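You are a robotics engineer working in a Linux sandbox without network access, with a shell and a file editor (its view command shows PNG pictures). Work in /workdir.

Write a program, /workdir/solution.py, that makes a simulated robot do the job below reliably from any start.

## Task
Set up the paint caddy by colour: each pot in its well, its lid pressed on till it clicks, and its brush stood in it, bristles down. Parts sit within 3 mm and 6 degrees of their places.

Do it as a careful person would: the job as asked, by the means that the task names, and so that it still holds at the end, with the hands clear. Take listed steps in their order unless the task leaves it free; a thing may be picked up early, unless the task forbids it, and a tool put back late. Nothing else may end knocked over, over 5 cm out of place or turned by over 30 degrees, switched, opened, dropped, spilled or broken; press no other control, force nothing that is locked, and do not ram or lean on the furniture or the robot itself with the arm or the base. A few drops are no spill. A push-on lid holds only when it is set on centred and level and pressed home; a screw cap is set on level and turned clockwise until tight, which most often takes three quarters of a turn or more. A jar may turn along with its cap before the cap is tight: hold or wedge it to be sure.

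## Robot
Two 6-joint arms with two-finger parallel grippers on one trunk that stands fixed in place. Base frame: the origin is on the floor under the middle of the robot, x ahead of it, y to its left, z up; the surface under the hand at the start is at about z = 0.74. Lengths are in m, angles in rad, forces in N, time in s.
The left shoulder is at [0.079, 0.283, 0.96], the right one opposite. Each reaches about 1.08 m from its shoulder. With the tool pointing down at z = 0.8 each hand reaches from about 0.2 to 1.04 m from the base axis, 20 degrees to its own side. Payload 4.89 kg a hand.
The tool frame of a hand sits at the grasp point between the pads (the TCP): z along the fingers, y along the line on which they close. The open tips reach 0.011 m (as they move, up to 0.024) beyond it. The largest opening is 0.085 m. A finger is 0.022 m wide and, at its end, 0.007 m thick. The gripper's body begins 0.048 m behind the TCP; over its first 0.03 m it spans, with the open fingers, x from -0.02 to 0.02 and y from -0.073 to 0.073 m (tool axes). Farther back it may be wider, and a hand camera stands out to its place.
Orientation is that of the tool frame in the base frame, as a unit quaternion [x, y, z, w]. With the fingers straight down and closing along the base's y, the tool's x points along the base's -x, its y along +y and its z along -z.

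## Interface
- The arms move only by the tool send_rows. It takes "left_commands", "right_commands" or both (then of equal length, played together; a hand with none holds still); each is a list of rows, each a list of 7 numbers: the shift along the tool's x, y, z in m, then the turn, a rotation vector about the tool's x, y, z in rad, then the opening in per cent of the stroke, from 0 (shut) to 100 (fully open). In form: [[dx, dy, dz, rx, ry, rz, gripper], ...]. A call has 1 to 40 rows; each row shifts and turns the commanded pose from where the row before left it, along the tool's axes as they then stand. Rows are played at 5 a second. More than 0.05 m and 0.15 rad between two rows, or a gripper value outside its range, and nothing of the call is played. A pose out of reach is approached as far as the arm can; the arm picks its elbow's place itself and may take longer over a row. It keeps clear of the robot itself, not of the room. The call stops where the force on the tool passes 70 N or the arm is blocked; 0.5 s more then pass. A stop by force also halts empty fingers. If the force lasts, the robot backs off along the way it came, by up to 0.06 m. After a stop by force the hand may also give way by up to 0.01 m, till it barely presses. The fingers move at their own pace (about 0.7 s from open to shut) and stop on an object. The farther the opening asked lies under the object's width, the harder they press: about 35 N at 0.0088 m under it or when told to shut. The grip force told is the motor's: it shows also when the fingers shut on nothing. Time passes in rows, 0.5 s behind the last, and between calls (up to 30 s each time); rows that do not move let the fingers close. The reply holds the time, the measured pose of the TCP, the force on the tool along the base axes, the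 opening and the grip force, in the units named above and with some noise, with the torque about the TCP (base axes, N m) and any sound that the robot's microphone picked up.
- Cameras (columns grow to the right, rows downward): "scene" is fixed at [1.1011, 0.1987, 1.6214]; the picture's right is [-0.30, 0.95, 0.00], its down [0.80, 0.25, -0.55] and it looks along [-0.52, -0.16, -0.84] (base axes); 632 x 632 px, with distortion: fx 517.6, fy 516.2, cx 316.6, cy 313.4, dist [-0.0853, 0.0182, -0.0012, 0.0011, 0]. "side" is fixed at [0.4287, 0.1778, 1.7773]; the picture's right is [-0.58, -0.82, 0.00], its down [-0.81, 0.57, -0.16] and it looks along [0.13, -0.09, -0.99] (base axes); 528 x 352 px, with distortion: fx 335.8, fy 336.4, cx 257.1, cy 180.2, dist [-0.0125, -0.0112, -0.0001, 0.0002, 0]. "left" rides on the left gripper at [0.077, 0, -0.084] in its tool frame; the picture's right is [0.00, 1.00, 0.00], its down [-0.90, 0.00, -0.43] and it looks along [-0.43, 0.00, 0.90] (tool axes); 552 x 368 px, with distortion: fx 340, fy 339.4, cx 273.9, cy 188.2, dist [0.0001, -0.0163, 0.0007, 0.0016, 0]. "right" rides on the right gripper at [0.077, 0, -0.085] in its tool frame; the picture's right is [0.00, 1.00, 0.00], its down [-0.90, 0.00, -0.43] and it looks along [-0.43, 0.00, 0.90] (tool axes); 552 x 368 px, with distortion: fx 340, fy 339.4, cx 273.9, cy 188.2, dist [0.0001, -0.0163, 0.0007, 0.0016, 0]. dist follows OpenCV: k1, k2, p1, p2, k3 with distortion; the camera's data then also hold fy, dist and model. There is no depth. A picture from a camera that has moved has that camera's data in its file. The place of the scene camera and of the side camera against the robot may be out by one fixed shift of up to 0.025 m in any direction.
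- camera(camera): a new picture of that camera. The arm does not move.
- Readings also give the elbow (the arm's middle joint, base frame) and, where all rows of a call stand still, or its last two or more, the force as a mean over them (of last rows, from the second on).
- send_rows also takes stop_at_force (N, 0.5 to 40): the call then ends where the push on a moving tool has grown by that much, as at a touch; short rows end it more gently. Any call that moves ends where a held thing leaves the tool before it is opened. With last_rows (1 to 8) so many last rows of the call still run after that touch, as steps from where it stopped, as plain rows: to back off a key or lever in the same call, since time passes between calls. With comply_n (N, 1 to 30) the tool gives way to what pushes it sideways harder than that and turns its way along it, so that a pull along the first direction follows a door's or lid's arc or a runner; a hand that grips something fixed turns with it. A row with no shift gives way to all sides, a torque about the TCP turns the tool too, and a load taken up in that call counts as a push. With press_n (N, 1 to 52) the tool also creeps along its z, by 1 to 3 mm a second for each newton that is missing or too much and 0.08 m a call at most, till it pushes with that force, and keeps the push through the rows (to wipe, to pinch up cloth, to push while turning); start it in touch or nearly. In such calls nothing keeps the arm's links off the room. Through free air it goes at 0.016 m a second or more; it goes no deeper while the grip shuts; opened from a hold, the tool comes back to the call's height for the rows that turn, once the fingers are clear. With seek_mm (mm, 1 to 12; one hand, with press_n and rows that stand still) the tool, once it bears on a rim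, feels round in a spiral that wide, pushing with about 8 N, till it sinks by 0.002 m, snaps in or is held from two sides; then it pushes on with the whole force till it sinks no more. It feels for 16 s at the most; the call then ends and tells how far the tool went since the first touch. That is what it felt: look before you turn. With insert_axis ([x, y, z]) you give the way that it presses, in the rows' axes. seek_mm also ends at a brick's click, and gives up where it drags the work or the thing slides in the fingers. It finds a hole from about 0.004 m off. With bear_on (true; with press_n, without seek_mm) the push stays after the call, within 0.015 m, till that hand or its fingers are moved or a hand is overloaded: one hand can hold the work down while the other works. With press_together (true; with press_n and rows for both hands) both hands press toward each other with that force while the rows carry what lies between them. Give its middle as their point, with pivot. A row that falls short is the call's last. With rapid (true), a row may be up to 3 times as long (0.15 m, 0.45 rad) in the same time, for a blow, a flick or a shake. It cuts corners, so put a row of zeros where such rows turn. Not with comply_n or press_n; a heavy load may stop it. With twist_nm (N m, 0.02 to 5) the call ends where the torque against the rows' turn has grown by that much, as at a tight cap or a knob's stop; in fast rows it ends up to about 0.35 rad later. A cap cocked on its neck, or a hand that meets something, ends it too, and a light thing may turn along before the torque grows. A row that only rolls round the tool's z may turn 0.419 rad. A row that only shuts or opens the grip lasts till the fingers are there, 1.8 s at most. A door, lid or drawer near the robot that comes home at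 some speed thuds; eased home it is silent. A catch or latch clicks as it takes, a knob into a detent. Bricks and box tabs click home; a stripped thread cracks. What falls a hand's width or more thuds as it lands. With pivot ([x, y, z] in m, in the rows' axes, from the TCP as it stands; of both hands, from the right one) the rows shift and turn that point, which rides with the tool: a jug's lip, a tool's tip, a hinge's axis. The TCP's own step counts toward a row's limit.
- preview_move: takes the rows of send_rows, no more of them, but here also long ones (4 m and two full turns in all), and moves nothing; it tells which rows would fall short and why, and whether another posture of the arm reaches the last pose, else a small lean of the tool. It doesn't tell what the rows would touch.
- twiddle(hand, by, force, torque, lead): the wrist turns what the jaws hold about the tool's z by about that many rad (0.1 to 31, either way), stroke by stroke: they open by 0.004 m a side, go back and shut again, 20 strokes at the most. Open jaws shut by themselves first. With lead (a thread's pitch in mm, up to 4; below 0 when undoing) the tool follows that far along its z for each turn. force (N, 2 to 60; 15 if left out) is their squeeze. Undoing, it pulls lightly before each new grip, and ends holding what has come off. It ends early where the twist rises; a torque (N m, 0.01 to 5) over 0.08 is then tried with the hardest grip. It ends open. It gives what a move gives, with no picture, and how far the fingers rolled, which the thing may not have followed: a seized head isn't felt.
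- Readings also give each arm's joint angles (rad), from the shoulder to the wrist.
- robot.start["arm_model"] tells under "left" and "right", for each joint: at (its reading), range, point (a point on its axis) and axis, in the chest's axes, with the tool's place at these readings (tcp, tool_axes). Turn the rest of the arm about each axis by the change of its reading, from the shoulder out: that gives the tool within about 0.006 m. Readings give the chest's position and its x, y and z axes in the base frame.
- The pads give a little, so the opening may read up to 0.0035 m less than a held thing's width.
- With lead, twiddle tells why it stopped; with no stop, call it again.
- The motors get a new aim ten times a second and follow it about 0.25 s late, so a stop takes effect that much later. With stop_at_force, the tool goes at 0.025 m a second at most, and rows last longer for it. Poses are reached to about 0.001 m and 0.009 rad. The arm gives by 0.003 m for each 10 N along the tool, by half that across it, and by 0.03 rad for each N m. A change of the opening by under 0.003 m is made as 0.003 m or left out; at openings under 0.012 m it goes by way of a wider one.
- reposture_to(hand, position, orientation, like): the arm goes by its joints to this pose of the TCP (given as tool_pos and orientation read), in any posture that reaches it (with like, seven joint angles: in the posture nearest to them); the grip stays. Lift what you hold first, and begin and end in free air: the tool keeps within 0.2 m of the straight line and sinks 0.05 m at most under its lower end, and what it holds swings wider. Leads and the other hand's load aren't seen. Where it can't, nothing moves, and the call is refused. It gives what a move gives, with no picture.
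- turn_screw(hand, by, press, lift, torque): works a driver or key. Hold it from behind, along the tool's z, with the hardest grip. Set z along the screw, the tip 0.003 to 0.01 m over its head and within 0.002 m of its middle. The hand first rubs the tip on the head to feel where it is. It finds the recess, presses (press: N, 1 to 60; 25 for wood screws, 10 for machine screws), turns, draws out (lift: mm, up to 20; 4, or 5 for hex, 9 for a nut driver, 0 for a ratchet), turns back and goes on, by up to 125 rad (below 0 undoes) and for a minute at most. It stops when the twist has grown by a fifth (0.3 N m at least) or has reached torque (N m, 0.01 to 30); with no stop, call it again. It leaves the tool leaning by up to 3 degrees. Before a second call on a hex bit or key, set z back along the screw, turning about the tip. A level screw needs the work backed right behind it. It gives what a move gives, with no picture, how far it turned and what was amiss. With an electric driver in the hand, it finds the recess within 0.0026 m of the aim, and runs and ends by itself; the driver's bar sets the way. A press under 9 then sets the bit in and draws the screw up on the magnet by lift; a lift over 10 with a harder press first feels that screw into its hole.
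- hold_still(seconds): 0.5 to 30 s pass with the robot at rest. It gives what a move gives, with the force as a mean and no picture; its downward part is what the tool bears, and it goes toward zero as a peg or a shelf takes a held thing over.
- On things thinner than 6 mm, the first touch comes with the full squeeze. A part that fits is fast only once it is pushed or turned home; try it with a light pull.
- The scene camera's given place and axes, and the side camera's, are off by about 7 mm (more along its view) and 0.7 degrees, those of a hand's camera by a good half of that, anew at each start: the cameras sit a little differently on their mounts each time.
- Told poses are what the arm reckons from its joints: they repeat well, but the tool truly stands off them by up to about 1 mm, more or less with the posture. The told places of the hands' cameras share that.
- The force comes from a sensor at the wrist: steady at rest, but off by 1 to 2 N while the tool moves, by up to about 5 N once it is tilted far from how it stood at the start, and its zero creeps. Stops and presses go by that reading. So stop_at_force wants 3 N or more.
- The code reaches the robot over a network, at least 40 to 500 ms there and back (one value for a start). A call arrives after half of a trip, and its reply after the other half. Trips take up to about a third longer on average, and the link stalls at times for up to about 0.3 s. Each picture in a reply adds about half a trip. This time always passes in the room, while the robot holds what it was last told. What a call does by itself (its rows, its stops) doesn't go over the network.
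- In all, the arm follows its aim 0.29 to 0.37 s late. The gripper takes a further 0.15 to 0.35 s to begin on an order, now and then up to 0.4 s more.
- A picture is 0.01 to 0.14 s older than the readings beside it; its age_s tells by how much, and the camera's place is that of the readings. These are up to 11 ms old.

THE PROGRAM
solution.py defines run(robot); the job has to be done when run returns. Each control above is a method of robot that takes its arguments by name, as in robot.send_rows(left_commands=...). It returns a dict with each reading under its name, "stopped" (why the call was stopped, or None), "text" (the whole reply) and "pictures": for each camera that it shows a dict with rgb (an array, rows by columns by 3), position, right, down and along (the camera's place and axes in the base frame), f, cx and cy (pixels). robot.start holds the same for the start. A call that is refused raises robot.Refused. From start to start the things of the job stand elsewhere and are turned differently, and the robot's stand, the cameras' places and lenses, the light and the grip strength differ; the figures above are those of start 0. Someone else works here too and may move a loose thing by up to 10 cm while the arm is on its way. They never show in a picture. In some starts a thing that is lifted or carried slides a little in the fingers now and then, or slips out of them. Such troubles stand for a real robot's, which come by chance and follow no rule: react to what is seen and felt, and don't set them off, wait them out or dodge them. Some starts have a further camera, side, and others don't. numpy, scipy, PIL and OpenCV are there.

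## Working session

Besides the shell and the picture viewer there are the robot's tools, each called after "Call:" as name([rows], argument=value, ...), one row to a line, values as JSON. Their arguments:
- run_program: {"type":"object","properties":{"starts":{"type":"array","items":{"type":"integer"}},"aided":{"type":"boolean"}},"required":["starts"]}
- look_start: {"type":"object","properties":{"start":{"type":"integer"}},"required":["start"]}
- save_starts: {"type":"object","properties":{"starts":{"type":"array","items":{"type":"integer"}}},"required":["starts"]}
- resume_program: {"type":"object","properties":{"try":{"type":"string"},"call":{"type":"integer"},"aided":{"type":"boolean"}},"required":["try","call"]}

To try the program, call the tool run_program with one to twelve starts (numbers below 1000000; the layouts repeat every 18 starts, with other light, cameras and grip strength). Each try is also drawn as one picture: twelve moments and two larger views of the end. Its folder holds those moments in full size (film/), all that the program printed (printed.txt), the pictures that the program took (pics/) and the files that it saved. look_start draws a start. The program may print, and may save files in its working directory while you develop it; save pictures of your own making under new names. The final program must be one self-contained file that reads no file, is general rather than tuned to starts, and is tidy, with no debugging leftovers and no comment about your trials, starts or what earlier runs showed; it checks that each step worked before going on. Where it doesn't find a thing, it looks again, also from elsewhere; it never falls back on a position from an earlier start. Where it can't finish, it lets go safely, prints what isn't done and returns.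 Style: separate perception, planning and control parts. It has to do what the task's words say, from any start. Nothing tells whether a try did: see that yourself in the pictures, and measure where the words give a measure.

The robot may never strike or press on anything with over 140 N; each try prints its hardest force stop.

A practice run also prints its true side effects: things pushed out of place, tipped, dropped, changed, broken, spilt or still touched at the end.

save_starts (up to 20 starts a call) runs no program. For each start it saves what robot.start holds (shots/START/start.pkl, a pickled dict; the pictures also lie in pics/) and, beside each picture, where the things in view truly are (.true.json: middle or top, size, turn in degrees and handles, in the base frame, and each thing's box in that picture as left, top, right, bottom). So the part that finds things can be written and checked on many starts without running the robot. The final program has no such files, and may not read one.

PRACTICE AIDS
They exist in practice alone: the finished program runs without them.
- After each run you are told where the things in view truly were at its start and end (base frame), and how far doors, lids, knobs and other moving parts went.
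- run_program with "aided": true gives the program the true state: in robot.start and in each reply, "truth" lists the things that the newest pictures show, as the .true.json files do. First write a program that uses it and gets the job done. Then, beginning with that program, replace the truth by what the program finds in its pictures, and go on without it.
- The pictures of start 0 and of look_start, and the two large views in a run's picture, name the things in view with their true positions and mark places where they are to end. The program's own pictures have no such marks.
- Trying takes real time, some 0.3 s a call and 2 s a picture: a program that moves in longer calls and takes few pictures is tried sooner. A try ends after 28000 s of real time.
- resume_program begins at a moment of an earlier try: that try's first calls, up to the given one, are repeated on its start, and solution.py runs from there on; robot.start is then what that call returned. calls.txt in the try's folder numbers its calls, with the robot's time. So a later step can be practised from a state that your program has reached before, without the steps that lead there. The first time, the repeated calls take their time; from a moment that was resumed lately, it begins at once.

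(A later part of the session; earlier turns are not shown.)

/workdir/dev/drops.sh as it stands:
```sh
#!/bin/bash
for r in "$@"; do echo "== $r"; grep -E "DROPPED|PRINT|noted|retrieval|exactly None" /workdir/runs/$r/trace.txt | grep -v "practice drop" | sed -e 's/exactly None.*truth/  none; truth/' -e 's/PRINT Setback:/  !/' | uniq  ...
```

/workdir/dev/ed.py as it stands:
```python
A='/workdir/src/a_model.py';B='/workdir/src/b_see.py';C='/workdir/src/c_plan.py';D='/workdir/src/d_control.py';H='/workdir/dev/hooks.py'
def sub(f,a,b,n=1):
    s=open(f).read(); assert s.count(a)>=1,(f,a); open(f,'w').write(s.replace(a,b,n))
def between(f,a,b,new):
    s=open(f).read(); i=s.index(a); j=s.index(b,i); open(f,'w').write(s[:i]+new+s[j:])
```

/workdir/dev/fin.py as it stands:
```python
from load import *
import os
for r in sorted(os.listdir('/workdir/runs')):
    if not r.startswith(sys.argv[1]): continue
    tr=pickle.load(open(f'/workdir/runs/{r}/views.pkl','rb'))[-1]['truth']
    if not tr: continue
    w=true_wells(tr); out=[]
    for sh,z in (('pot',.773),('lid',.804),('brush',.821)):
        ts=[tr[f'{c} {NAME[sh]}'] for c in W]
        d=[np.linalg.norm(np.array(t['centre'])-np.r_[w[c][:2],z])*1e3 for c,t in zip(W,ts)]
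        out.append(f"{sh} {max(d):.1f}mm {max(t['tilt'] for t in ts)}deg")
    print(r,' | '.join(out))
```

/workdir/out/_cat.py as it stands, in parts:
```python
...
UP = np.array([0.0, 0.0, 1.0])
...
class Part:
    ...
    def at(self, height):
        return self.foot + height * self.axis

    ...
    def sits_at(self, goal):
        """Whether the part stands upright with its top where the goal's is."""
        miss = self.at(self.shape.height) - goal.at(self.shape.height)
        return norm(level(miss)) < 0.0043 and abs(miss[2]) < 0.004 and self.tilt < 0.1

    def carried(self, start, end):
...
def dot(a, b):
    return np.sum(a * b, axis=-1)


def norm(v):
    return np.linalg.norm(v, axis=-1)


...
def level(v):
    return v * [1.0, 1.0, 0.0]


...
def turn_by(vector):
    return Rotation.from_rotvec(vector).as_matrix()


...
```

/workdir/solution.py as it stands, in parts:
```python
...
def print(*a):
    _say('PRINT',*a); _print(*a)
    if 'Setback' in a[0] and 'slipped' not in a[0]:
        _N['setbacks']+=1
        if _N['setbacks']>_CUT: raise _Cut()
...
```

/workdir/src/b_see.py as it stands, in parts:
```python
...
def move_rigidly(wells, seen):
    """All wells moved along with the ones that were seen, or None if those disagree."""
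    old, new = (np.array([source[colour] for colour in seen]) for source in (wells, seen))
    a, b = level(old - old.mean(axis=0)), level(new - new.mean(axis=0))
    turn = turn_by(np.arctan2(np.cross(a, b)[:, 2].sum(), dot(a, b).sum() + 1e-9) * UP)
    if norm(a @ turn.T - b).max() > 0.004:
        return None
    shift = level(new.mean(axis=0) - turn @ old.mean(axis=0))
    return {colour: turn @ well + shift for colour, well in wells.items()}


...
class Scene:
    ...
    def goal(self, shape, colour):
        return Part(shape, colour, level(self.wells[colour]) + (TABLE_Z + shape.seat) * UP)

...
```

```bash
cd /workdir/dev; python3 fin.py 022; for r in 68 70 71 72 73; do echo == $r; grep -E "TILTED|PRINT|noted.*(brush|astray|loose)|retrieval|placed\? .* brush .* [45] |^inspect" ../runs/022_start$r/trace.txt | sed -e 's/PRINT Setback:/  !/' | cut -c1-130; done
```

```text
022_start68 pot 1.4mm 0deg | lid 1.4mm 0deg | brush 2.0mm 0deg
022_start70 pot 1.3mm 0deg | lid 1.2mm 0deg | brush 1.6mm 0deg
022_start71 pot 1.8mm 0deg | lid 1.8mm 0deg | brush 1.3mm 0deg
022_start72 pot 1.8mm 0deg | lid 1.8mm 0deg | brush 2.8mm 0deg
022_start73 pot 0.8mm 0deg | lid 1.2mm 0deg | brush 2.1mm 0deg
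== 68
   TILTED blue brush 5.4
   placed? blue brush False 1 err [4.7, 2.4, -1.0] true_tilt 5 top None
   placed? blue brush True 1 err [4.7, 2.4, -1.0] true_tilt 5 top [0.0, 0.0, 0.0]
   TILTED yellow brush 5.0
   TILTED red brush 3.9
inspect
   placed? red brush True 5 err [-0.5, -1.6, -1.0] true_tilt 6 top [3.3, 7.4, 0.8]
  ! the red brush does not stand right in its place.
   placed? yellow brush True 5 err [1.7, 0.3, -1.0] true_tilt 7 top [-6.7, 7.7, 0.5]
  ! the yellow brush does not stand right in its place.
   placed? blue brush True 5 err [4.7, 4.2, -1.0] true_tilt 5 top [-11.3, -5.4, 0.7]
  ! the blue brush does not stand right in its place.
   placed? orange brush True 5 err [1.2, 1.2, -1.0] true_tilt 0 top [-2.3, -1.4, 1.1]
   placed? green brush True 5 err [2.2, 4.2, -1.0] true_tilt 0 top [-3.9, -3.9, 1.1]
  ! the green brush does not stand right in its place.
   placed? blue brush True 4 err [4.7, 4.2, -1.0] true_tilt 5 top [-10.6, -5.1, 0.8]
   noted blue brush [0.937 0.106 0.821] [-0.08 -0.    1.  ] astray err [-0.4, -0.7, 0.0] true_tilt 5
   retrieval left lean 26 slant 21 then None
   placed? green brush True 4 err [0.3, 0.8, -1.0] true_tilt 0 top [-1.5, -0.7, 1.0]
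   noted green brush [0.875 0.048 0.821] [-0.   -0.01  1.  ] placed err [-1.1, 0.4, -0.0] true_tilt 0
   placed? yellow brush True 4 err [-0.3, -3.1, -1.0] true_tilt 7 top [-5.2, 11.6, 0.3]
   noted yellow brush [0.854 0.136 0.821] [-0.05  0.13  0.99] astray err [-2.2, -0.5, -0.1] true_tilt 7
   retrieval left lean 9 slant 1 then None
   placed? red brush True 4 err [-1.9, -4.0, -1.0] true_tilt 6 top [4.5, 10.5, 0.7]
   noted red brush [0.772 0.162 0.821] [0.07 0.11 0.99] astray err [-2.4, -1.4, 0.4] true_tilt 6
   retrieval left lean 6 slant 1 then None
inspect
   placed? red brush True 5 err [0.3, -0.8, -1.0] true_tilt 0 top [-0.2, 0.9, 1.0]
   placed? yellow brush True 5 err [1.4, 4.1, -1.0] true_tilt 0 top [-1.7, -3.8, 1.1]
   placed? blue brush True 5 err [3.5, 4.0, -1.0] true_tilt 0 top [-3.9, -4.7, 0.7]
  ! the blue brush does not stand right in its place.
   placed? orange brush True 5 err [1.0, 2.0, -1.0] true_tilt 0 top [-2.1, -2.1, 0.9]
   placed? green brush True 5 err [2.0, 4.9, -1.0] true_tilt 0 top [-3.6, -4.5, 1.0]
  ! the green brush does not stand right in its place.
   placed? blue brush True 4 err [3.5, 4.0, -1.0] true_tilt 0 top [-3.9, -4.5, 0.9]
   noted blue brush [0.938 0.107 0.821] [-0.    0.01  1.  ] astray err [-0.4, -1.0, -0.1] true_tilt 0
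   retrieval left lean 20 slant 20 then None
   placed? green brush True 4 err [-0.2, 0.7, -1.0] true_tilt 0 top [-1.0, -0.5, 1.4]
   noted green brush [0.874 0.048 0.821] [ 0.01 -0.    1.  ] placed err [-1.5, 0.3, 0.4] true_tilt 0
inspect
   placed? red brush True 5 err [-1.9, -5.1, -1.0] true_tilt 0 top [2.2, 4.7, 1.0]
  ! the red brush does not stand right in its place.
   placed? yellow brush True 5 err [-0.8, -0.1, -1.0] true_tilt 0 top [0.3, 0.4, 1.2]
   placed? blue brush True 5 err [-0.7, 0.7, -1.0] true_tilt 0 top [-0.7, -0.5, 1.3]
   placed? orange brush True 5 err [-1.2, -2.2, -1.0] true_tilt 0 top [0.4, 2.1, 1.0]
   placed? green brush True 5 err [-0.2, 0.7, -1.0] true_tilt 0 top [-1.4, -0.4, 1.0]
   placed? red brush True 4 err [-1.9, -5.1, -1.0] true_tilt 0 top [1.5, 4.6, 1.0]
   noted red brush [0.772 0.161 0.821] [0.01 0.02 1.  ] astray err [-1.0, -1.7, 0.0] true_tilt 0
   retrieval left lean 1 slant 1 then None
inspect
   placed? red brush True 5 err [0.6, 0.2, -1.0] true_tilt 0 top [-0.3, 0.1, 1.0]
   placed? yellow brush True 5 err [1.7, 4.1, -1.0] true_tilt 0 top [-2.1, -3.7, 1.1]
   placed? blue brush True 5 err [1.7, 5.0, -1.0] true_tilt 0 top [-3.2, -4.8, 1.0]
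  ! the blue brush does not stand right in its place.
   placed? orange brush True 5 err [1.2, 2.0, -1.0] true_tilt 0 top [-2.2, -2.0, 0.9]
   placed? green brush True 5 err [2.3, 4.9, -1.0] true_tilt 0 top [-3.8, -4.5, 1.0]
  ! the green brush does not stand right in its place.
PRINT Not done: blue brush, green brush.
== 70
  ! the orange pot has slipped out of the fingers.
   noted orange pot [0.742 0.336 0.767] [-0.   -0.01  1.  ] loose err [-1.1, -1.5, 0.4] true_tilt 0
   TILTED green brush 3.8
   placed? green brush True 1 err [1.6, 0.3, -1.0] true_tilt 5 top [0.0, 0.0, 0.0]
   TILTED orange brush 5.3
   placed? orange brush False 1 err [1.9, 0.8, -1.0] true_tilt 5 top None
   placed? orange brush False 1 err [1.9, 0.8, -1.0] true_tilt 5 top None
   placed? orange brush True 4 err [1.9, 0.8, -1.0] true_tilt 5 top [-8.7, -0.9, 0.7]
  ! the orange brush does not stand right in its place.
   placed? orange brush True 4 err [1.9, 0.8, -1.0] true_tilt 5 top [-9.2, -0.6, 1.3]
   noted orange brush [0.581 0.164 0.822] [-0.11  0.03  0.99] astray err [0.2, -2.1, 0.8] true_tilt 5
   retrieval left lean 6 slant 0 then None
inspect
   placed? red brush True 5 err [-2.0, -2.4, -1.0] true_tilt 0 top [1.8, 1.9, -0.6]
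   placed? yellow brush True 5 err [-3.0, -1.0, -1.0] true_tilt 0 top [1.9, -0.8, 0.7]
   placed? blue brush True 5 err [-2.0, -0.8, -1.0] true_tilt 0 top [0.7, -1.0, 0.9]
   placed? orange brush True 5 err [-1.2, -2.4, -1.0] true_tilt 0 top [-0.0, 1.1, 0.8]
   placed? green brush True 5 err [0.8, -2.1, -1.0] true_tilt 5 top [-8.3, 2.9, 0.7]
  ! the green brush does not stand right in its place.
   placed? green brush True 4 err [0.8, -2.1, -1.0] true_tilt 5 top [-8.4, 2.8, 0.9]
   noted green brush [0.585 0.076 0.821] [-0.09  0.04  0.99] astray err [-1.0, -1.8, 0.3] true_tilt 5
   retrieval left lean 5 slant 1 then None
inspect
   placed? red brush True 5 err [-2.0, -3.3, -1.0] true_tilt 0 top [1.2, 2.1, -0.1]
   placed? yellow brush True 5 err [-3.0, -1.9, -1.0] true_tilt 0 top [1.8, -0.2, 0.5]
   placed? blue brush True 5 err [-2.0, -1.6, -1.0] true_tilt 0 top [0.9, -0.3, 0.7]
   placed? orange brush True 5 err [-1.2, -3.3, -1.0] true_tilt 0 top [-0.0, 1.8, 1.2]
   placed? green brush True 5 err [-0.2, -2.0, -1.0] true_tilt 0 top [-0.6, 0.1, 1.2]
PRINT The caddy is set up.
== 71
  ! the blue lid has slipped out of the fingers.
   noted blue lid [0.825 0.07  0.751] [-0.01  0.01  1.  ] loose err [-1.1, 1.1, 0.4] true_tilt 0
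  ! the orange brush has slipped out of the fingers.
   noted orange brush [ 0.736 -0.244  0.748] [-0.58  0.81  0.02] astray err [0.5, 0.7, -0.2] true_tilt 88
   retrieval right lean 0 slant 89 then ([0.652, -0.3, 0.748], 90)
  ! the orange brush has slipped out of the fingers.
   noted orange brush [ 0.662 -0.301  0.747] [0.81 0.58 0.01] astray err [2.5, 0.5, -0.9] true_tilt 88
   retrieval right lean 45 slant 44 then None
   TILTED orange brush 4.4
   placed? orange brush True 1 err [4.1, -1.4, -1.0] true_tilt 4 top [0.0, 0.0, 0.0]
   TILTED red brush 6.7
   placed? red brush True 4 err [2.2, -3.3, -1.0] true_tilt 8 top [-0.6, 12.5, -0.2]
  ! the red brush does not stand right in its place.
   placed? red brush True 4 err [2.2, -3.3, -1.0] true_tilt 8 top [-0.5, 12.5, -0.3]
   noted red brush [ 0.59  -0.029  0.82 ] [-0.01  0.14  0.99] astray err [2.2, -1.0, -0.6] true_tilt 8
   retrieval right lean 6 slant 2 then None
inspect
   placed? red brush True 5 err [2.2, 1.2, -1.0] true_tilt 1 top [0.2, -0.6, 0.7]
   placed? yellow brush True 5 err [2.0, -0.3, -1.0] true_tilt 0 top [-0.2, 0.2, 0.7]
   placed? blue brush True 5 err [1.8, -0.7, -1.0] true_tilt 0 top [0.1, -0.3, 0.4]
   placed? orange brush True 5 err [3.6, -1.8, -1.0] true_tilt 4 top [-4.4, 5.1, 0.6]
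  ! the orange brush does not stand right in its place.
   placed? green brush True 5 err [2.4, -0.3, -1.0] true_tilt 0 top [-0.7, -0.5, 0.6]
   placed? orange brush True 4 err [3.6, -1.8, -1.0] true_tilt 4 top [-4.6, 4.9, 0.7]
   noted orange brush [ 0.627 -0.109  0.821] [-0.05  0.07  1.  ] astray err [2.3, -1.9, -0.0] true_tilt 4
   retrieval right lean 3 slant 2 then None
inspect
   placed? red brush True 5 err [1.8, 1.5, -1.0] true_tilt 0 top [0.5, -1.0, 0.5]
   placed? yellow brush True 5 err [1.7, -0.0, -1.0] true_tilt 0 top [0.3, 0.0, 0.6]
   placed? blue brush True 5 err [1.4, -0.5, -1.0] true_tilt 0 top [0.7, -0.5, 0.3]
   placed? orange brush True 5 err [2.2, -0.6, -1.0] true_tilt 0 top [-1.1, 0.4, 0.4]
   placed? green brush True 5 err [2.0, -0.0, -1.0] true_tilt 0 top [-0.2, -0.7, 0.5]
PRINT The caddy is set up.
== 72
   TILTED yellow brush 7.1
inspect
   placed? red brush True 5 err [1.8, -0.7, -1.0] true_tilt 0 top [-0.4, 0.1, 1.4]
   placed? yellow brush True 5 err [1.1, 1.2, -1.0] true_tilt 7 top [-0.5, -11.0, 0.7]
  ! the yellow brush does not stand right in its place.
   placed? blue brush True 5 err [1.4, 0.3, -1.0] true_tilt 0 top [0.3, -0.7, 1.3]
   placed? orange brush True 5 err [1.9, -1.1, -1.0] true_tilt 0 top [-0.4, 1.1, 1.4]
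   placed? green brush True 5 err [2.3, -0.1, -1.0] true_tilt 0 top [-0.3, -0.1, 1.1]
   placed? yellow brush True 4 err [1.1, 1.2, -1.0] true_tilt 7 top [-0.6, -11.0, 0.6]
   noted yellow brush [ 0.649 -0.002  0.821] [-0.01 -0.13  0.99] astray err [1.2, -0.3, 0.2] true_tilt 7
   retrieval right lean 6 slant 1 then None
inspect
   placed? red brush True 5 err [2.9, 0.2, -1.0] true_tilt 0 top [-1.6, -0.8, 1.3]
   placed? yellow brush True 5 err [0.2, 0.1, -1.0] true_tilt 0 top [0.9, -0.3, 1.3]
   placed? blue brush True 5 err [2.5, 1.2, -1.0] true_tilt 0 top [-0.9, -1.5, 1.3]
   placed? orange brush True 5 err [3.0, -0.1, -1.0] true_tilt 0 top [-1.6, 0.3, 1.3]
   placed? green brush True 5 err [3.4, 0.8, -1.0] true_tilt 0 top [-1.5, -0.9, 1.0]
PRINT The caddy is set up.
== 73
   TILTED blue brush 3.5
   placed? blue brush True 1 err [1.4, -0.4, -1.0] true_tilt 5 top [0.0, 0.0, 0.0]
   TILTED yellow brush 3.8
   placed? yellow brush True 1 err [-3.0, 1.0, -1.0] true_tilt 4 top [0.0, 0.0, 0.0]
   TILTED red brush 6.1
   placed? red brush True 4 err [3.2, 1.0, 0.0] true_tilt 11 top [-16.0, 2.5, -0.1]
  ! the red brush does not stand right in its place.
   placed? red brush True 4 err [3.2, 1.0, 0.0] true_tilt 11 top [-16.0, 2.3, -0.4]
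   noted red brush [0.669 0.136 0.821] [-0.18  0.05  0.98] astray err [0.3, -0.3, 0.9] true_tilt 11
   retrieval left lean 9 slant 2 then None
inspect
   placed? red brush True 5 err [-0.9, 0.9, -1.0] true_tilt 0 top [-1.1, -0.6, 1.1]
   placed? yellow brush True 5 err [-3.2, 1.1, -1.0] true_tilt 4 top [7.3, -0.0, 0.9]
  ! the yellow brush does not stand right in its place.
   placed? blue brush True 5 err [2.4, 0.5, -1.0] true_tilt 5 top [-8.8, 0.4, 0.6]
  ! the blue brush does not stand right in its place.
   placed? orange brush True 5 err [0.0, -0.8, -1.0] true_tilt 0 top [-1.1, 0.3, 1.2]
   placed? green brush True 5 err [-1.3, 0.5, -1.0] true_tilt 0 top [-0.2, -0.4, 0.9]
   placed? blue brush True 4 err [2.4, 0.5, -1.0] true_tilt 5 top [-8.9, 0.7, 0.7]
   noted blue brush [ 0.7   -0.037  0.821] [-0.08  0.02  1.  ] astray err [-1.0, -0.2, -0.1] true_tilt 5
   retrieval right lean 3 slant 2 then None
   placed? yellow brush True 4 err [-4.5, 0.3, -1.0] true_tilt 4 top [8.4, 1.2, 1.2]
   noted yellow brush [0.689 0.05  0.821] [0.08 0.01 1.  ] astray err [-1.9, 0.8, 0.4] true_tilt 4
   retrieval right lean 3 slant 2 then None
inspect
   placed? red brush True 5 err [-0.5, 0.0, -1.0] true_tilt 0 top [-1.5, 0.3, 1.3]
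   placed? yellow brush True 5 err [-1.8, -1.7, -1.0] true_tilt 0 top [0.2, 1.4, 1.3]
   placed? blue brush True 5 err [-0.2, -0.3, -1.0] true_tilt 0 top [-0.8, 0.8, 0.8]
   placed? orange brush True 5 err [0.5, -1.6, -1.0] true_tilt 0 top [-1.7, 1.1, 1.1]
   placed? green brush True 5 err [-0.9, -0.3, -1.0] true_tilt 0 top [-0.7, 0.4, 0.9]
PRINT The caddy is set up.
```

```bash
cd /workdir/dev; cat > e3.py <<'EOF'
from ed import *
sub(A,'''        """Whether the part stands upright with its top where the goal's is."""
        miss = self.at(self.shape.height) - goal.at(self.shape.height)
        return norm(level(miss)) < 0.0043 and abs(miss[2]) < 0.004 and self.tilt < 0.1
''','''        """Whether the part stands at its goal: a slight lean is doubted if the top is off, too."""
        miss = self.at(self.shape.height) - goal.at(self.shape.height)
        leeway = 0.008 if self.tilt < 0.035 else 0.0043
        return norm(level(miss)) < leeway and abs(miss[2]) < 0.004 and self.tilt < 0.1
''')
sub(B,'''    """All wells moved along with the ones that were seen, or None if those disagree."""
''','''    """All wells shifted, and if need be turned, with the ones seen; None if those disagree."""
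''')
sub(B,'''    turn = turn_by(np.arctan2(np.cross(a, b)[:, 2].sum(), dot(a, b).sum() + 1e-9) * UP)
''','''    turned = norm(a - b).max() > 0.002
    turn = turn_by(turned * np.arctan2(np.cross(a, b)[:, 2].sum(), dot(a, b).sum()) * UP)
''')
EOF
python3 e3.py; grep -h -E "^   goal" ../runs/022_start68/trace.txt | cut -c1-100; cat mc.py | head -70
```

```text
   goal [0.9409, 0.1076, 0.746] 
   goal [0.8563, 0.1346, 0.746] 
   goal [0.7722, 0.1614, 0.746] 
   goal [0.8758, 0.0497, 0.746] 
   goal [0.7918, 0.0765, 0.746] 
   goal [0.94, 0.1086, 0.793] err [-0.0, 0.6, 0.5] true_tilt 0
   goal [0.8765, 0.0494, 0.793] err [-0.5, -0.6, 0.5] true_tilt 0
   goal [0.8559, 0.1347, 0.793] err [-0.1, -0.3, 0.5] true_tilt 0
   goal [0.7943, 0.0776, 0.793] err [1.3, 0.6, 0.5] true_tilt 0
   goal [0.7744, 0.1622, 0.793] err [1.4, 1.2, 0.5] true_tilt 0
   goal [0.9417, 0.1094, 0.749] err [1.7, 0.4, 0.0] true_tilt 0
   goal [0.878, 0.05, 0.749] err [1.0, 1.0, 0.0] true_tilt 0
   goal [0.8588, 0.1348, 0.749] err [0.8, 0.8, 0.0] true_tilt 0
   goal [0.7942, 0.0772, 0.749] err [1.2, 0.2, 0.0] true_tilt 0
   goal [0.7735, 0.1614, 0.749] err [1.5, 0.4, 0.0] true_tilt 0
   goal [0.9398, 0.1078, 0.749] err [-0.2, -0.2, 0.0] true_tilt 0
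   goal [0.8562, 0.1339, 0.749] err [-0.8, -0.1, 0.0] true_tilt 0
   goal [0.7733, 0.1622, 0.749] err [-0.7, 0.2, 0.0] true_tilt 0
   goal [0.9393, 0.1077, 0.749] err [-0.7, -0.3, 0.0] true_tilt 0
   goal [0.7736, 0.1622, 0.749] err [-0.4, 0.2, 0.0] true_tilt 0
# Monte Carlo: can a rolled part be retrieved?
from load import *
import sys
S=full(); UP=S.UP
rng=np.random.default_rng(int(sys.argv[2]) if len(sys.argv)>2 else 0)
def scene_for(s,key):
    th=truth(s); sc=S.Scene(); sc.wells=true_wells(th)
    for sh,c in S.ALL_KEYS:
        t=th[f'{c} {NAME[sh.name]}']; sc.loose[sh,c]=S.Part(sh,c,np.array(t['centre'])-[0,0,sh.height/2])
    sc.front=min(p.foot[0] for p in sc.loose.values())
    sc.rack=S.block_round(np.array([sc.loose[S.BRUSH,c].foot for c in S.COLOURS]),S.RACK_HALF_SIZE,S.RACK_HEIGHT)
    for sh,cols in S.STEPS:
        for c in sorted(cols,key=lambda c:-sc.wells[c][0]):
            if (sh,c)==key:
                p=sc.loose.pop(key); return sc,p
            del sc.loose[sh,c]; sc.placed.add((sh,c))
def surface(p):
    hs=np.linspace(0,p.shape.height,12); pr=np.array(p.shape.profile); rs=np.interp(hs,pr[:,1],pr[:,0])
    R=S.turn_onto(UP,p.axis)
    return np.vstack([p.at(h)+r*S.circle(24)@R.T for h,r in zip(hs,rs)])
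def rolled(sc,p0,key):
    sh=key[0]; g=sc.goal(*key)
    for _ in range(200):
        at=p0.foot+rng.random()*(g.foot-p0.foot)+rng.normal(0,.04,3); a=rng.uniform(0,6.3); ax=np.array([np.cos(a),np.sin(a),0]); d=np.cross(UP,ax)
        mk=lambda c:S.Part(*key,S.level(c)+(.74+sh.radius)*UP-sh.height/2*ax,ax)
        gap=lambda c:min(so.distance(surface(mk(c))).min() for so in sc.solids())
        if gap(at)<0: continue
        for t in np.arange(0,rng.exponential(.15),.001):
            if gap(at+.001*d)<0: break
            at=at+.001*d
        if .42<at[0]<1.0 and abs(at[1])<.65: return mk(at),gap(at)
def solve(sc,p,key):
    steps=[]
    for _ in range(4):
        o=[(S.plan_retrieval(S.Arm(s),p,sc),s) for s in ('left','right')]
        (c,g,put,rest),side=min(o,key=lambda o:o[0][0])
        if np.isinf(c): return steps+['FAIL']
        steps.append(f"{side[0]}{'E' if S.endwise(p,g.axes) else ''} c{c:.0f} lean{np.degrees(S.angle_between(g.axes[:,2],-UP)):.0f} bank{np.degrees(np.arcsin(abs(g.axes[2,1]))):.0f} sl{np.degrees(S.slant(g,p)):.0f}")
        if rest is None or rest.tilt<.1: return steps
        p=rest
    return steps+['LOOP']
if __name__=='__main__':
    sh={s.name:s for s in S.STACK}[sys.argv[1]]
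    for i in range(int(sys.argv[3]) if len(sys.argv)>3 else 24):
        s=i%18; key=sh,S.COLOURS[rng.integers(5)]
        sc,p0=scene_for(s,key); p,gap=rolled(sc,p0,key); t=time.time()
        print(s,key[1].ljust(6),p.middle[:2].round(2),p.axis[:2].round(1),'gap %3.0f'%(gap*1e3),' | '.join(solve(sc,p,key)),'%.0fs'%(time.time()-t),flush=True)
```

```bash
cd /workdir/dev; grep -n -B14 -A3 "slipped" ../runs/022_start71/trace.txt | cut -c1-190 | tail -50
```

```text
269-  #203 t346 l n1 d6.1 g87 {'stop_at_force': 5} pos [0.8304, 0.0968, 0.7646] F [-0.1, 0.1, -0.3] w 0.074 0.1 
270-  #204 cam left
271-  #205 t348 l n1 d0.0 g0  pos [0.8303, 0.0966, 0.7644] F [0.0, 0.1, -0.2] w 0.0564 37.4 
272-  #206 t350 l n2 d30.0 g0  pos [0.8306, 0.0962, 0.7942] F [-0.3, -0.3, -0.4] w 0.0564 37.7 
273-   grasped o1.00 m0.85 x0.15 tilt 0.7 slant 0
274-click_on left
275-aim left
276-  #207 t351 l n3 d75.0 g0  pos [0.8305, 0.0966, 0.8695] F [-0.4, -0.2, -0.5] w 0.0451 0.1 stopped in row 3 (left hand): the held thing left the tool
277:PRINT Setback: the blue lid has slipped out of the fingers.
278-  #208 t353 l n2 d50.0 g0  pos [0.8301, 0.0964, 0.9194] F [0.2, -0.3, -0.5] w 0.0 27.9 
279-search blue lid
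280-  #209 t357 l n15 d24.1 g0  pos [0.8435, 0.1208, 0.9196] F [0.0, -0.8, 0.2] w 0.0 27.6 
--
624-  #453 cam right
625-   grip right lean 0 roll 1.35 gap 29.1 err [0.6, -1.0, 0.0] true_tilt 0
626-  #454 t776 r n1 d6.4 g40  pos [0.8526, -0.4227, 0.9727] F [-0.2, -0.2, 0.1] w 0.034 0.1 
627-  #455 t777 r n1 d30.1 g40  pos [0.8533, -0.4229, 0.9423] F [0.0, -0.6, 0.0] w 0.034 0.0 
628-  #456 t780 r n2 d54.6 g40 {'stop_at_force': 5} pos [0.8523, -0.4229, 0.8875] F [0.0, -0.5, -0.1] w 0.034 0.1 
629-  #457 t782 r n1 d5.8 g40 {'stop_at_force': 5} pos [0.8522, -0.4229, 0.8818] F [-0.1, -0.2, 0.0] w 0.034 0.1 
630-  #458 cam right
631-  #459 t784 r n1 d0.0 g0  pos [0.8521, -0.4229, 0.8818] F [0.0, -0.4, 0.3] w 0.0167 38.2 
632-  #460 t785 r n2 d60.0 g0  pos [0.8521, -0.4229, 0.9413] F [-0.1, -0.3, -0.2] w 0.0167 37.8 
633-   grasped o0.60 m0.00 x0.00 tilt 2.4 slant 0
634-insert right
635-aim right
636-  #461 t786 r n2 d30.0 g0  pos [0.8525, -0.4228, 0.9716] F [-0.1, 0.0, -0.7] w 0.0167 37.7 
637-  #462 t789 r n13 d367.1 g0  pos [0.7384, -0.2524, 0.9707] F [0.1, -0.9, 0.0] w 0.0 28.8 heard: thud, thud stopped in row 8 (right hand): the held thing left the tool
638:PRINT Setback: the orange brush has slipped out of the fingers.
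639-  #463 t790 r n1 d29.3 g0  pos [0.7384, -0.2522, 1.0001] F [-0.1, -0.5, -0.1] w 0.0 28.7 
640-search orange brush
641-  #464 t795 r n19 d20.3 g0  pos [0.7434, -0.2266, 1.0008] F [0.7, -1.2, -0.2] w 0.0 29.0 
--
657-   noted orange brush [ 0.736 -0.244  0.748] [-0.58  0.81  0.02] astray err [0.5, 0.7, -0.2] true_tilt 88
658-retrieve orange brush
659-   retrieval right lean 0 slant 89 then ([0.652, -0.3, 0.748], 90)
660-  #478 t824 r n9 d155.7 g100  pos [0.7069, -0.2035, 1.0154] F [-0.1, -0.3, 0.0] w 0.0853 0.0 
661-  #479 t826 r n5 d216.1 g100  pos [0.7087, -0.204, 0.7993] F [-0.1, -0.4, -0.1] w 0.0853 0.1 
662-  #480 t828 r n1 d0.0 g40  pos [0.7085, -0.2039, 0.7992] F [0.1, -0.4, 0.2] w 0.0343 0.1 
663-  #481 t830 r n1 d25.7 g40 {'stop_at_force': 5} pos [0.7073, -0.2036, 0.7737] F [0.3, -0.5, 0.2] w 0.0343 0.1 
664-  #482 t832 r n1 d6.2 g40 {'stop_at_force': 5} pos [0.7074, -0.2037, 0.7674] F [0.3, -0.6, 0.1] w 0.0343 0.0 
665-  #483 cam right
666-  #484 t834 r n1 d0.0 g0  pos [0.7074, -0.2037, 0.7672] F [0.3, -0.5, 0.2] w 0.0167 37.6 
667-  #485 t835 r n2 d60.0 g0  pos [0.7072, -0.2037, 0.827] F [0.0, -0.2, -0.5] w 0.0167 37.6 
668-   grasped o0.98 m0.00 x0.00 tilt 89. slant 89
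669-set_down right  orange brush
670-  #486 t839 r n14 d68.5 g0  pos [0.6989, -0.2821, 0.8274] F [0.2, -0.2, 0.1] w 0.0 30.9 stopped in row 14 (right hand): the held thing left the tool
671:PRINT Setback: the orange brush has slipped out of the fingers.
672-  #487 t840 r n2 d50.0 g0  pos [0.699, -0.2821, 0.8774] F [-0.2, -0.5, -0.1] w 0.0 30.7 
673-search orange brush
674-  #488 t845 r n18 d33.7 g0  pos [0.6586, -0.2726, 0.8777] F [0.8, -1.1, 0.4] w 0.0 30.7 
```

```bash
cd /workdir/dev; (timeout 550 python3 mc.py brush 11 45 > ../out/mc_b.txt &) ; timeout 550 python3 mc.py pot 12 36 > ../out/mc_p.txt; sleep 20; grep -c . ../out/mc_b.txt ../out/mc_p.txt; grep -E "FAIL|LOOP" ../out/mc_b.txt ../out/mc_p.txt; grep -h -E "slipped out" ../runs/*/trace.txt | wc -l; for f in ../runs/*/trace.txt; do grep -A60 "slipped out" $f | grep -m3 -E "noted" | sed "s|^|$(basename $(dirname $f))|" | cut -c1-120 | grep -v " placed"; done
```

```text
../out/mc_b.txt:35
../out/mc_p.txt:36
15
014_start0   noted yellow lid [ 0.604 -0.228  0.751] [0.   0.01 1.  ] loose err [1.3, -1.8, -0.5] true_tilt 0
015_start14   noted orange lid [ 0.713 -0.227  0.751] [0.01 0.   1.  ] loose err [-1.0, 0.6, -0.2] true_tilt 0
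018_start36   noted orange brush [ 0.735 -0.334  0.817] [-0.07  0.02  1.  ] loose err [-1.7, -1.0, 0.0] true_tilt 4
018_start36   noted orange brush [ 0.735 -0.334  0.817] [-0.07  0.03  1.  ] loose err [-1.7, -0.8, -0.0] true_tilt 4
018_start38   noted orange lid [ 0.661 -0.298  0.751] [-0.01  0.01  1.  ] loose err [0.1, -1.5, 0.3] true_tilt 0
018_start38   noted yellow brush [ 0.844 -0.112  0.748] [-0.97  0.26  0.02] astray err [-0.2, -1.5, 0.0] true_tilt 88
018_start41   noted yellow brush [ 0.681 -0.261  0.748] [-1.   -0.04  0.02] astray err [-2.8, -0.1, -0.3] true_tilt 88
019_start56   noted yellow lid [ 0.841 -0.178  0.751] [0. 0. 1.] loose err [1.2, -2.2, -0.1] true_tilt 0
020_start63   noted red brush [0.627 0.231 0.748] [ 0.28  0.96 -0.  ] astray err [-0.2, 1.1, 0.1] true_tilt 88
020_start65   noted red brush [ 0.747 -0.099  0.748] [ 0.89  0.45 -0.  ] astray err [2.6, 1.0, 0.2] true_tilt 88
020_start65   noted red brush [ 0.588 -0.295  0.748] [ 0.67 -0.74  0.02] astray err [1.7, 1.0, 1.1] true_tilt 89
022_start70   noted orange pot [0.742 0.336 0.767] [-0.   -0.01  1.  ] loose err [-1.1, -1.5, 0.4] true_tilt 0
022_start71   noted blue lid [0.825 0.07  0.751] [-0.01  0.01  1.  ] loose err [-1.1, 1.1, 0.4] true_tilt 0
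022_start71   noted orange brush [ 0.736 -0.244  0.748] [-0.58  0.81  0.02] astray err [0.5, 0.7, -0.2] true_tilt 88
```

```bash
sleep 120; cd /workdir/dev; cat ../out/mc_b.txt | cut -c1-150
```

```text
0 red    [ 0.68 -0.16] [0.6 0.8] gap   1 l c25 lean0 bank0 sl90 | l c3 lean52 bank0 sl38 5s
1 red    [ 0.69 -0.19] [-0.5  0.8] gap   8 r c7 lean39 bank0 sl51 1s
2 yellow [ 0.86 -0.11] [0.7 0.7] gap   1 r c25 lean0 bank0 sl90 | r c3 lean52 bank0 sl38 4s
3 red    [ 0.83 -0.12] [-0.3  1. ] gap   0 r c26 lean0 bank0 sl90 | r c3 lean52 bank0 sl38 5s
4 orange [ 0.7  -0.28] [ 0.6 -0.8] gap   0 r c26 lean45 bank0 sl135 | r c3 lean45 bank0 sl45 5s
5 blue   [ 0.76 -0.18] [0.9 0.5] gap  13 r c20 lean0 bank0 sl90 | r c3 lean52 bank0 sl38 5s
6 orange [ 0.8  -0.32] [-0.2 -1. ] gap   0 r c11 lean52 bank0 sl38 1s
7 green  [ 0.8  -0.14] [-0.8 -0.6] gap  11 r c12 lean52 bank0 sl38 1s
8 orange [0.77 0.03] [ 1.  -0.1] gap  16 r c24 lean6 bank0 sl96 | r c3 lean52 bank0 sl38 5s
9 orange [ 0.77 -0.22] [ 0.3 -0.9] gap   0 r c25 lean13 bank0 sl103 | r c3 lean52 bank0 sl38 5s
10 yellow [ 0.96 -0.15] [-1. -0.] gap   0 r c28 lean6 bank0 sl84 | r c3 lean52 bank0 sl38 4s
11 orange [ 0.72 -0.12] [-0.2  1. ] gap   6 l c22 lean0 bank0 sl90 | l c3 lean52 bank0 sl38 5s
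12 red    [ 0.89 -0.1 ] [-0.5 -0.9] gap   0 r c25 lean13 bank0 sl77 | r c3 lean45 bank0 sl45 4s
13 green  [ 0.85 -0.23] [-0.3 -0.9] gap   0 r c25 lean13 bank0 sl103 | r c3 lean52 bank0 sl38 4s
14 red    [ 0.83 -0.06] [-0.8  0.6] gap  25 r c8 lean39 bank0 sl51 1s
15 blue   [ 0.66 -0.45] [-0.7  0.7] gap 120 r c3 lean52 bank0 sl38 2s
16 blue   [ 0.62 -0.27] [-0.8  0.7] gap  46 r c3 lean52 bank0 sl38 2s
17 red    [ 0.74 -0.18] [ 1.  -0.2] gap   1 r c32 lean0 bank0 sl90 | r c3 lean45 bank0 sl45 4s
0 orange [ 0.66 -0.35] [-0.7  0.7] gap  29 r c3 lean52 bank0 sl38 2s
1 orange [ 0.65 -0.27] [-0.2  1. ] gap  86 r c4 lean39 bank0 sl51 1s
2 yellow [ 0.95 -0.09] [ 0.3 -0.9] gap  29 r c24 lean13 bank11 sl96 | r c3 lean52 bank0 sl38 4s
3 orange [ 0.79 -0.22] [-0.9 -0.3] gap   1 r c3 lean52 bank0 sl38 1s
4 green  [ 0.63 -0.13] [-1.  -0.1] gap  10 l c3 lean52 bank0 sl38 2s
5 red    [ 0.68 -0.29] [-1.   0.1] gap  86 l c3 lean52 bank0 sl38 2s
6 green  [ 0.86 -0.21] [-0.2 -1. ] gap   1 r c32 lean11 bank11 sl90 | r c3 lean52 bank0 sl38 4s
7 yellow [ 0.77 -0.16] [-0.4 -0.9] gap  14 r c5 lean52 bank0 sl38 2s
8 orange [ 0.72 -0.03] [-0.6 -0.8] gap   0 l c3 lean52 bank0 sl38 1s
9 green  [ 0.83 -0.08] [0.8 0.6] gap   0 r c21 lean6 bank0 sl96 | r c3 lean52 bank0 sl38 5s
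10 orange [ 0.65 -0.39] [-0.2  1. ] gap 222 r c3 lean52 bank0 sl38 1s
11 blue   [ 0.62 -0.16] [0.1 1. ] gap  44 l c20 lean0 bank0 sl90 | l c3 lean52 bank0 sl38 5s
12 red    [ 0.85 -0.15] [-0.8 -0.6] gap   1 r c3 lean52 bank0 sl38 1s
13 orange [ 0.91 -0.47] [0.9 0.5] gap   1 r c23 lean6 bank0 sl96 | r c3 lean52 bank0 sl38 4s
14 red    [ 0.81 -0.03] [-0.6  0.8] gap  14 r c23 lean0 bank0 sl90 | r c3 lean45 bank0 sl45 5s
15 yellow [ 0.88 -0.24] [ 0.2 -1. ] gap   1 r c24 lean6 bank0 sl96 | r c3 lean52 bank0 sl38 5s
16 yellow [ 0.79 -0.1 ] [-1.   0.1] gap   0 r c4 lean52 bank0 sl38 1s
17 yellow [ 0.86 -0.23] [-0.7 -0.7] gap   0 r c7 lean52 bank0 sl38 1s
0 yellow [ 0.78 -0.1 ] [-0.9 -0.5] gap   1 r c25 lean0 bank0 sl90 | r c3 lean52 bank0 sl38 5s
1 green  [ 0.67 -0.11] [0.9 0.4] gap   1 l c29 lean0 bank0 sl90 | l c3 lean52 bank0 sl38 5s
2 blue   [ 0.97 -0.16] [-0.9 -0.5] gap   1 r c31 lean19 bank0 sl71 | r c3 lean52 bank0 sl38 3s
3 yellow [ 0.69 -0.17] [0.9 0.5] gap   0 r c26 lean0 bank0 sl90 | r c3 lean52 bank0 sl38 5s
4 orange [ 0.64 -0.2 ] [-0.3  1. ] gap  63 r c4 lean39 bank0 sl51 2s
5 blue   [ 0.74 -0.12] [-0.  1.] gap   0 FAIL 1s
6 blue   [ 0.79 -0.16] [ 0.7 -0.7] gap   0 r c21 lean6 bank0 sl96 | r c3 lean52 bank0 sl38 5s
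7 orange [ 0.54 -0.18] [0. 1.] gap  83 r c7 lean39 bank0 sl51 1s
8 red    [ 0.77 -0.  ] [-0.9  0.4] gap   0 r c22 lean6 bank0 sl84 | r c3 lean52 bank0 sl38 5s
```

```bash
cd /workdir; cat build.sh; ./build.sh; awk 'length>100{print FILENAME": "FNR": "length}' src/*.py; python3 -m pyflakes solution.py 2>&1 | head; python3 - <<'EOF'
import ast,re
src=open('solution.py').read(); t=ast.parse(src)
names=set()
for n in ast.walk(t):
    if isinstance(n,(ast.FunctionDef,ast.ClassDef)): names.add(n.name)
    if isinstance(n,ast.Assign):
        for g in n.targets:
            for m in ast.walk(g):
                if isinstance(m,ast.Name) and m.id.isupper(): names.add(m.id)
                if isinstance(m,ast.Attribute): names.add(m.attr)
for n in sorted(names):
    c=len(re.findall(r'\b'+n+r'\b',src))
    if c<2: print('unused',n)
for f in ast.walk(t):
    if isinstance(f,ast.FunctionDef):
        used={m.id for m in ast.walk(f) if isinstance(m,ast.Name) and isinstance(m.ctx,ast.Load)}
        st={m.id for m in ast.walk(f) if isinstance(m,ast.Name) and isinstance(m.ctx,ast.Store)}|{a.arg for a in f.args.args}
        u=st-used-{'_','self'}
        if u: print(f.name,u)
EOF
```

```text
#!/bin/bash
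# usage: build.sh [dev [cut seed dropdict]]
cd /workdir
cat src/a_model.py src/b_see.py src/c_plan.py src/d_control.py > solution.py
if [ "$1" = dev ]; then sed "s/^_CUT=10; _SEED=1; _DROP={}/_CUT=${2:-10}; _SEED=${3:-1}; _DROP=dict(${4})/" dev/hooks.py >> solution.py; fi
python -c "import ast;ast.parse(open('solution.py').read())" && wc -l solution.py
2091 solution.py
src/a_model.py: 54: 102
src/a_model.py: 143: 103
src/b_see.py: 440: 102
src/b_see.py: 509: 107
src/b_see.py: 590: 101
src/b_see.py: 613: 104
src/b_see.py: 621: 101
src/b_see.py: 681: 102
src/b_see.py: 761: 102
src/b_see.py: 822: 104
src/b_see.py: 833: 101
src/b_see.py: 839: 101
src/b_see.py: 891: 102
src/c_plan.py: 64: 101
src/c_plan.py: 200: 102
src/c_plan.py: 211: 102
src/c_plan.py: 234: 105
src/c_plan.py: 259: 105
src/c_plan.py: 287: 104
src/c_plan.py: 304: 102
src/c_plan.py: 376: 102
src/d_control.py: 60: 103
src/d_control.py: 199: 103
src/d_control.py: 257: 103
src/d_control.py: 289: 101
src/d_control.py: 369: 101
src/d_control.py: 441: 102
src/d_control.py: 474: 102
python3.13: No module named pyflakes
unused __getitem__
unused __str__
unused run
```

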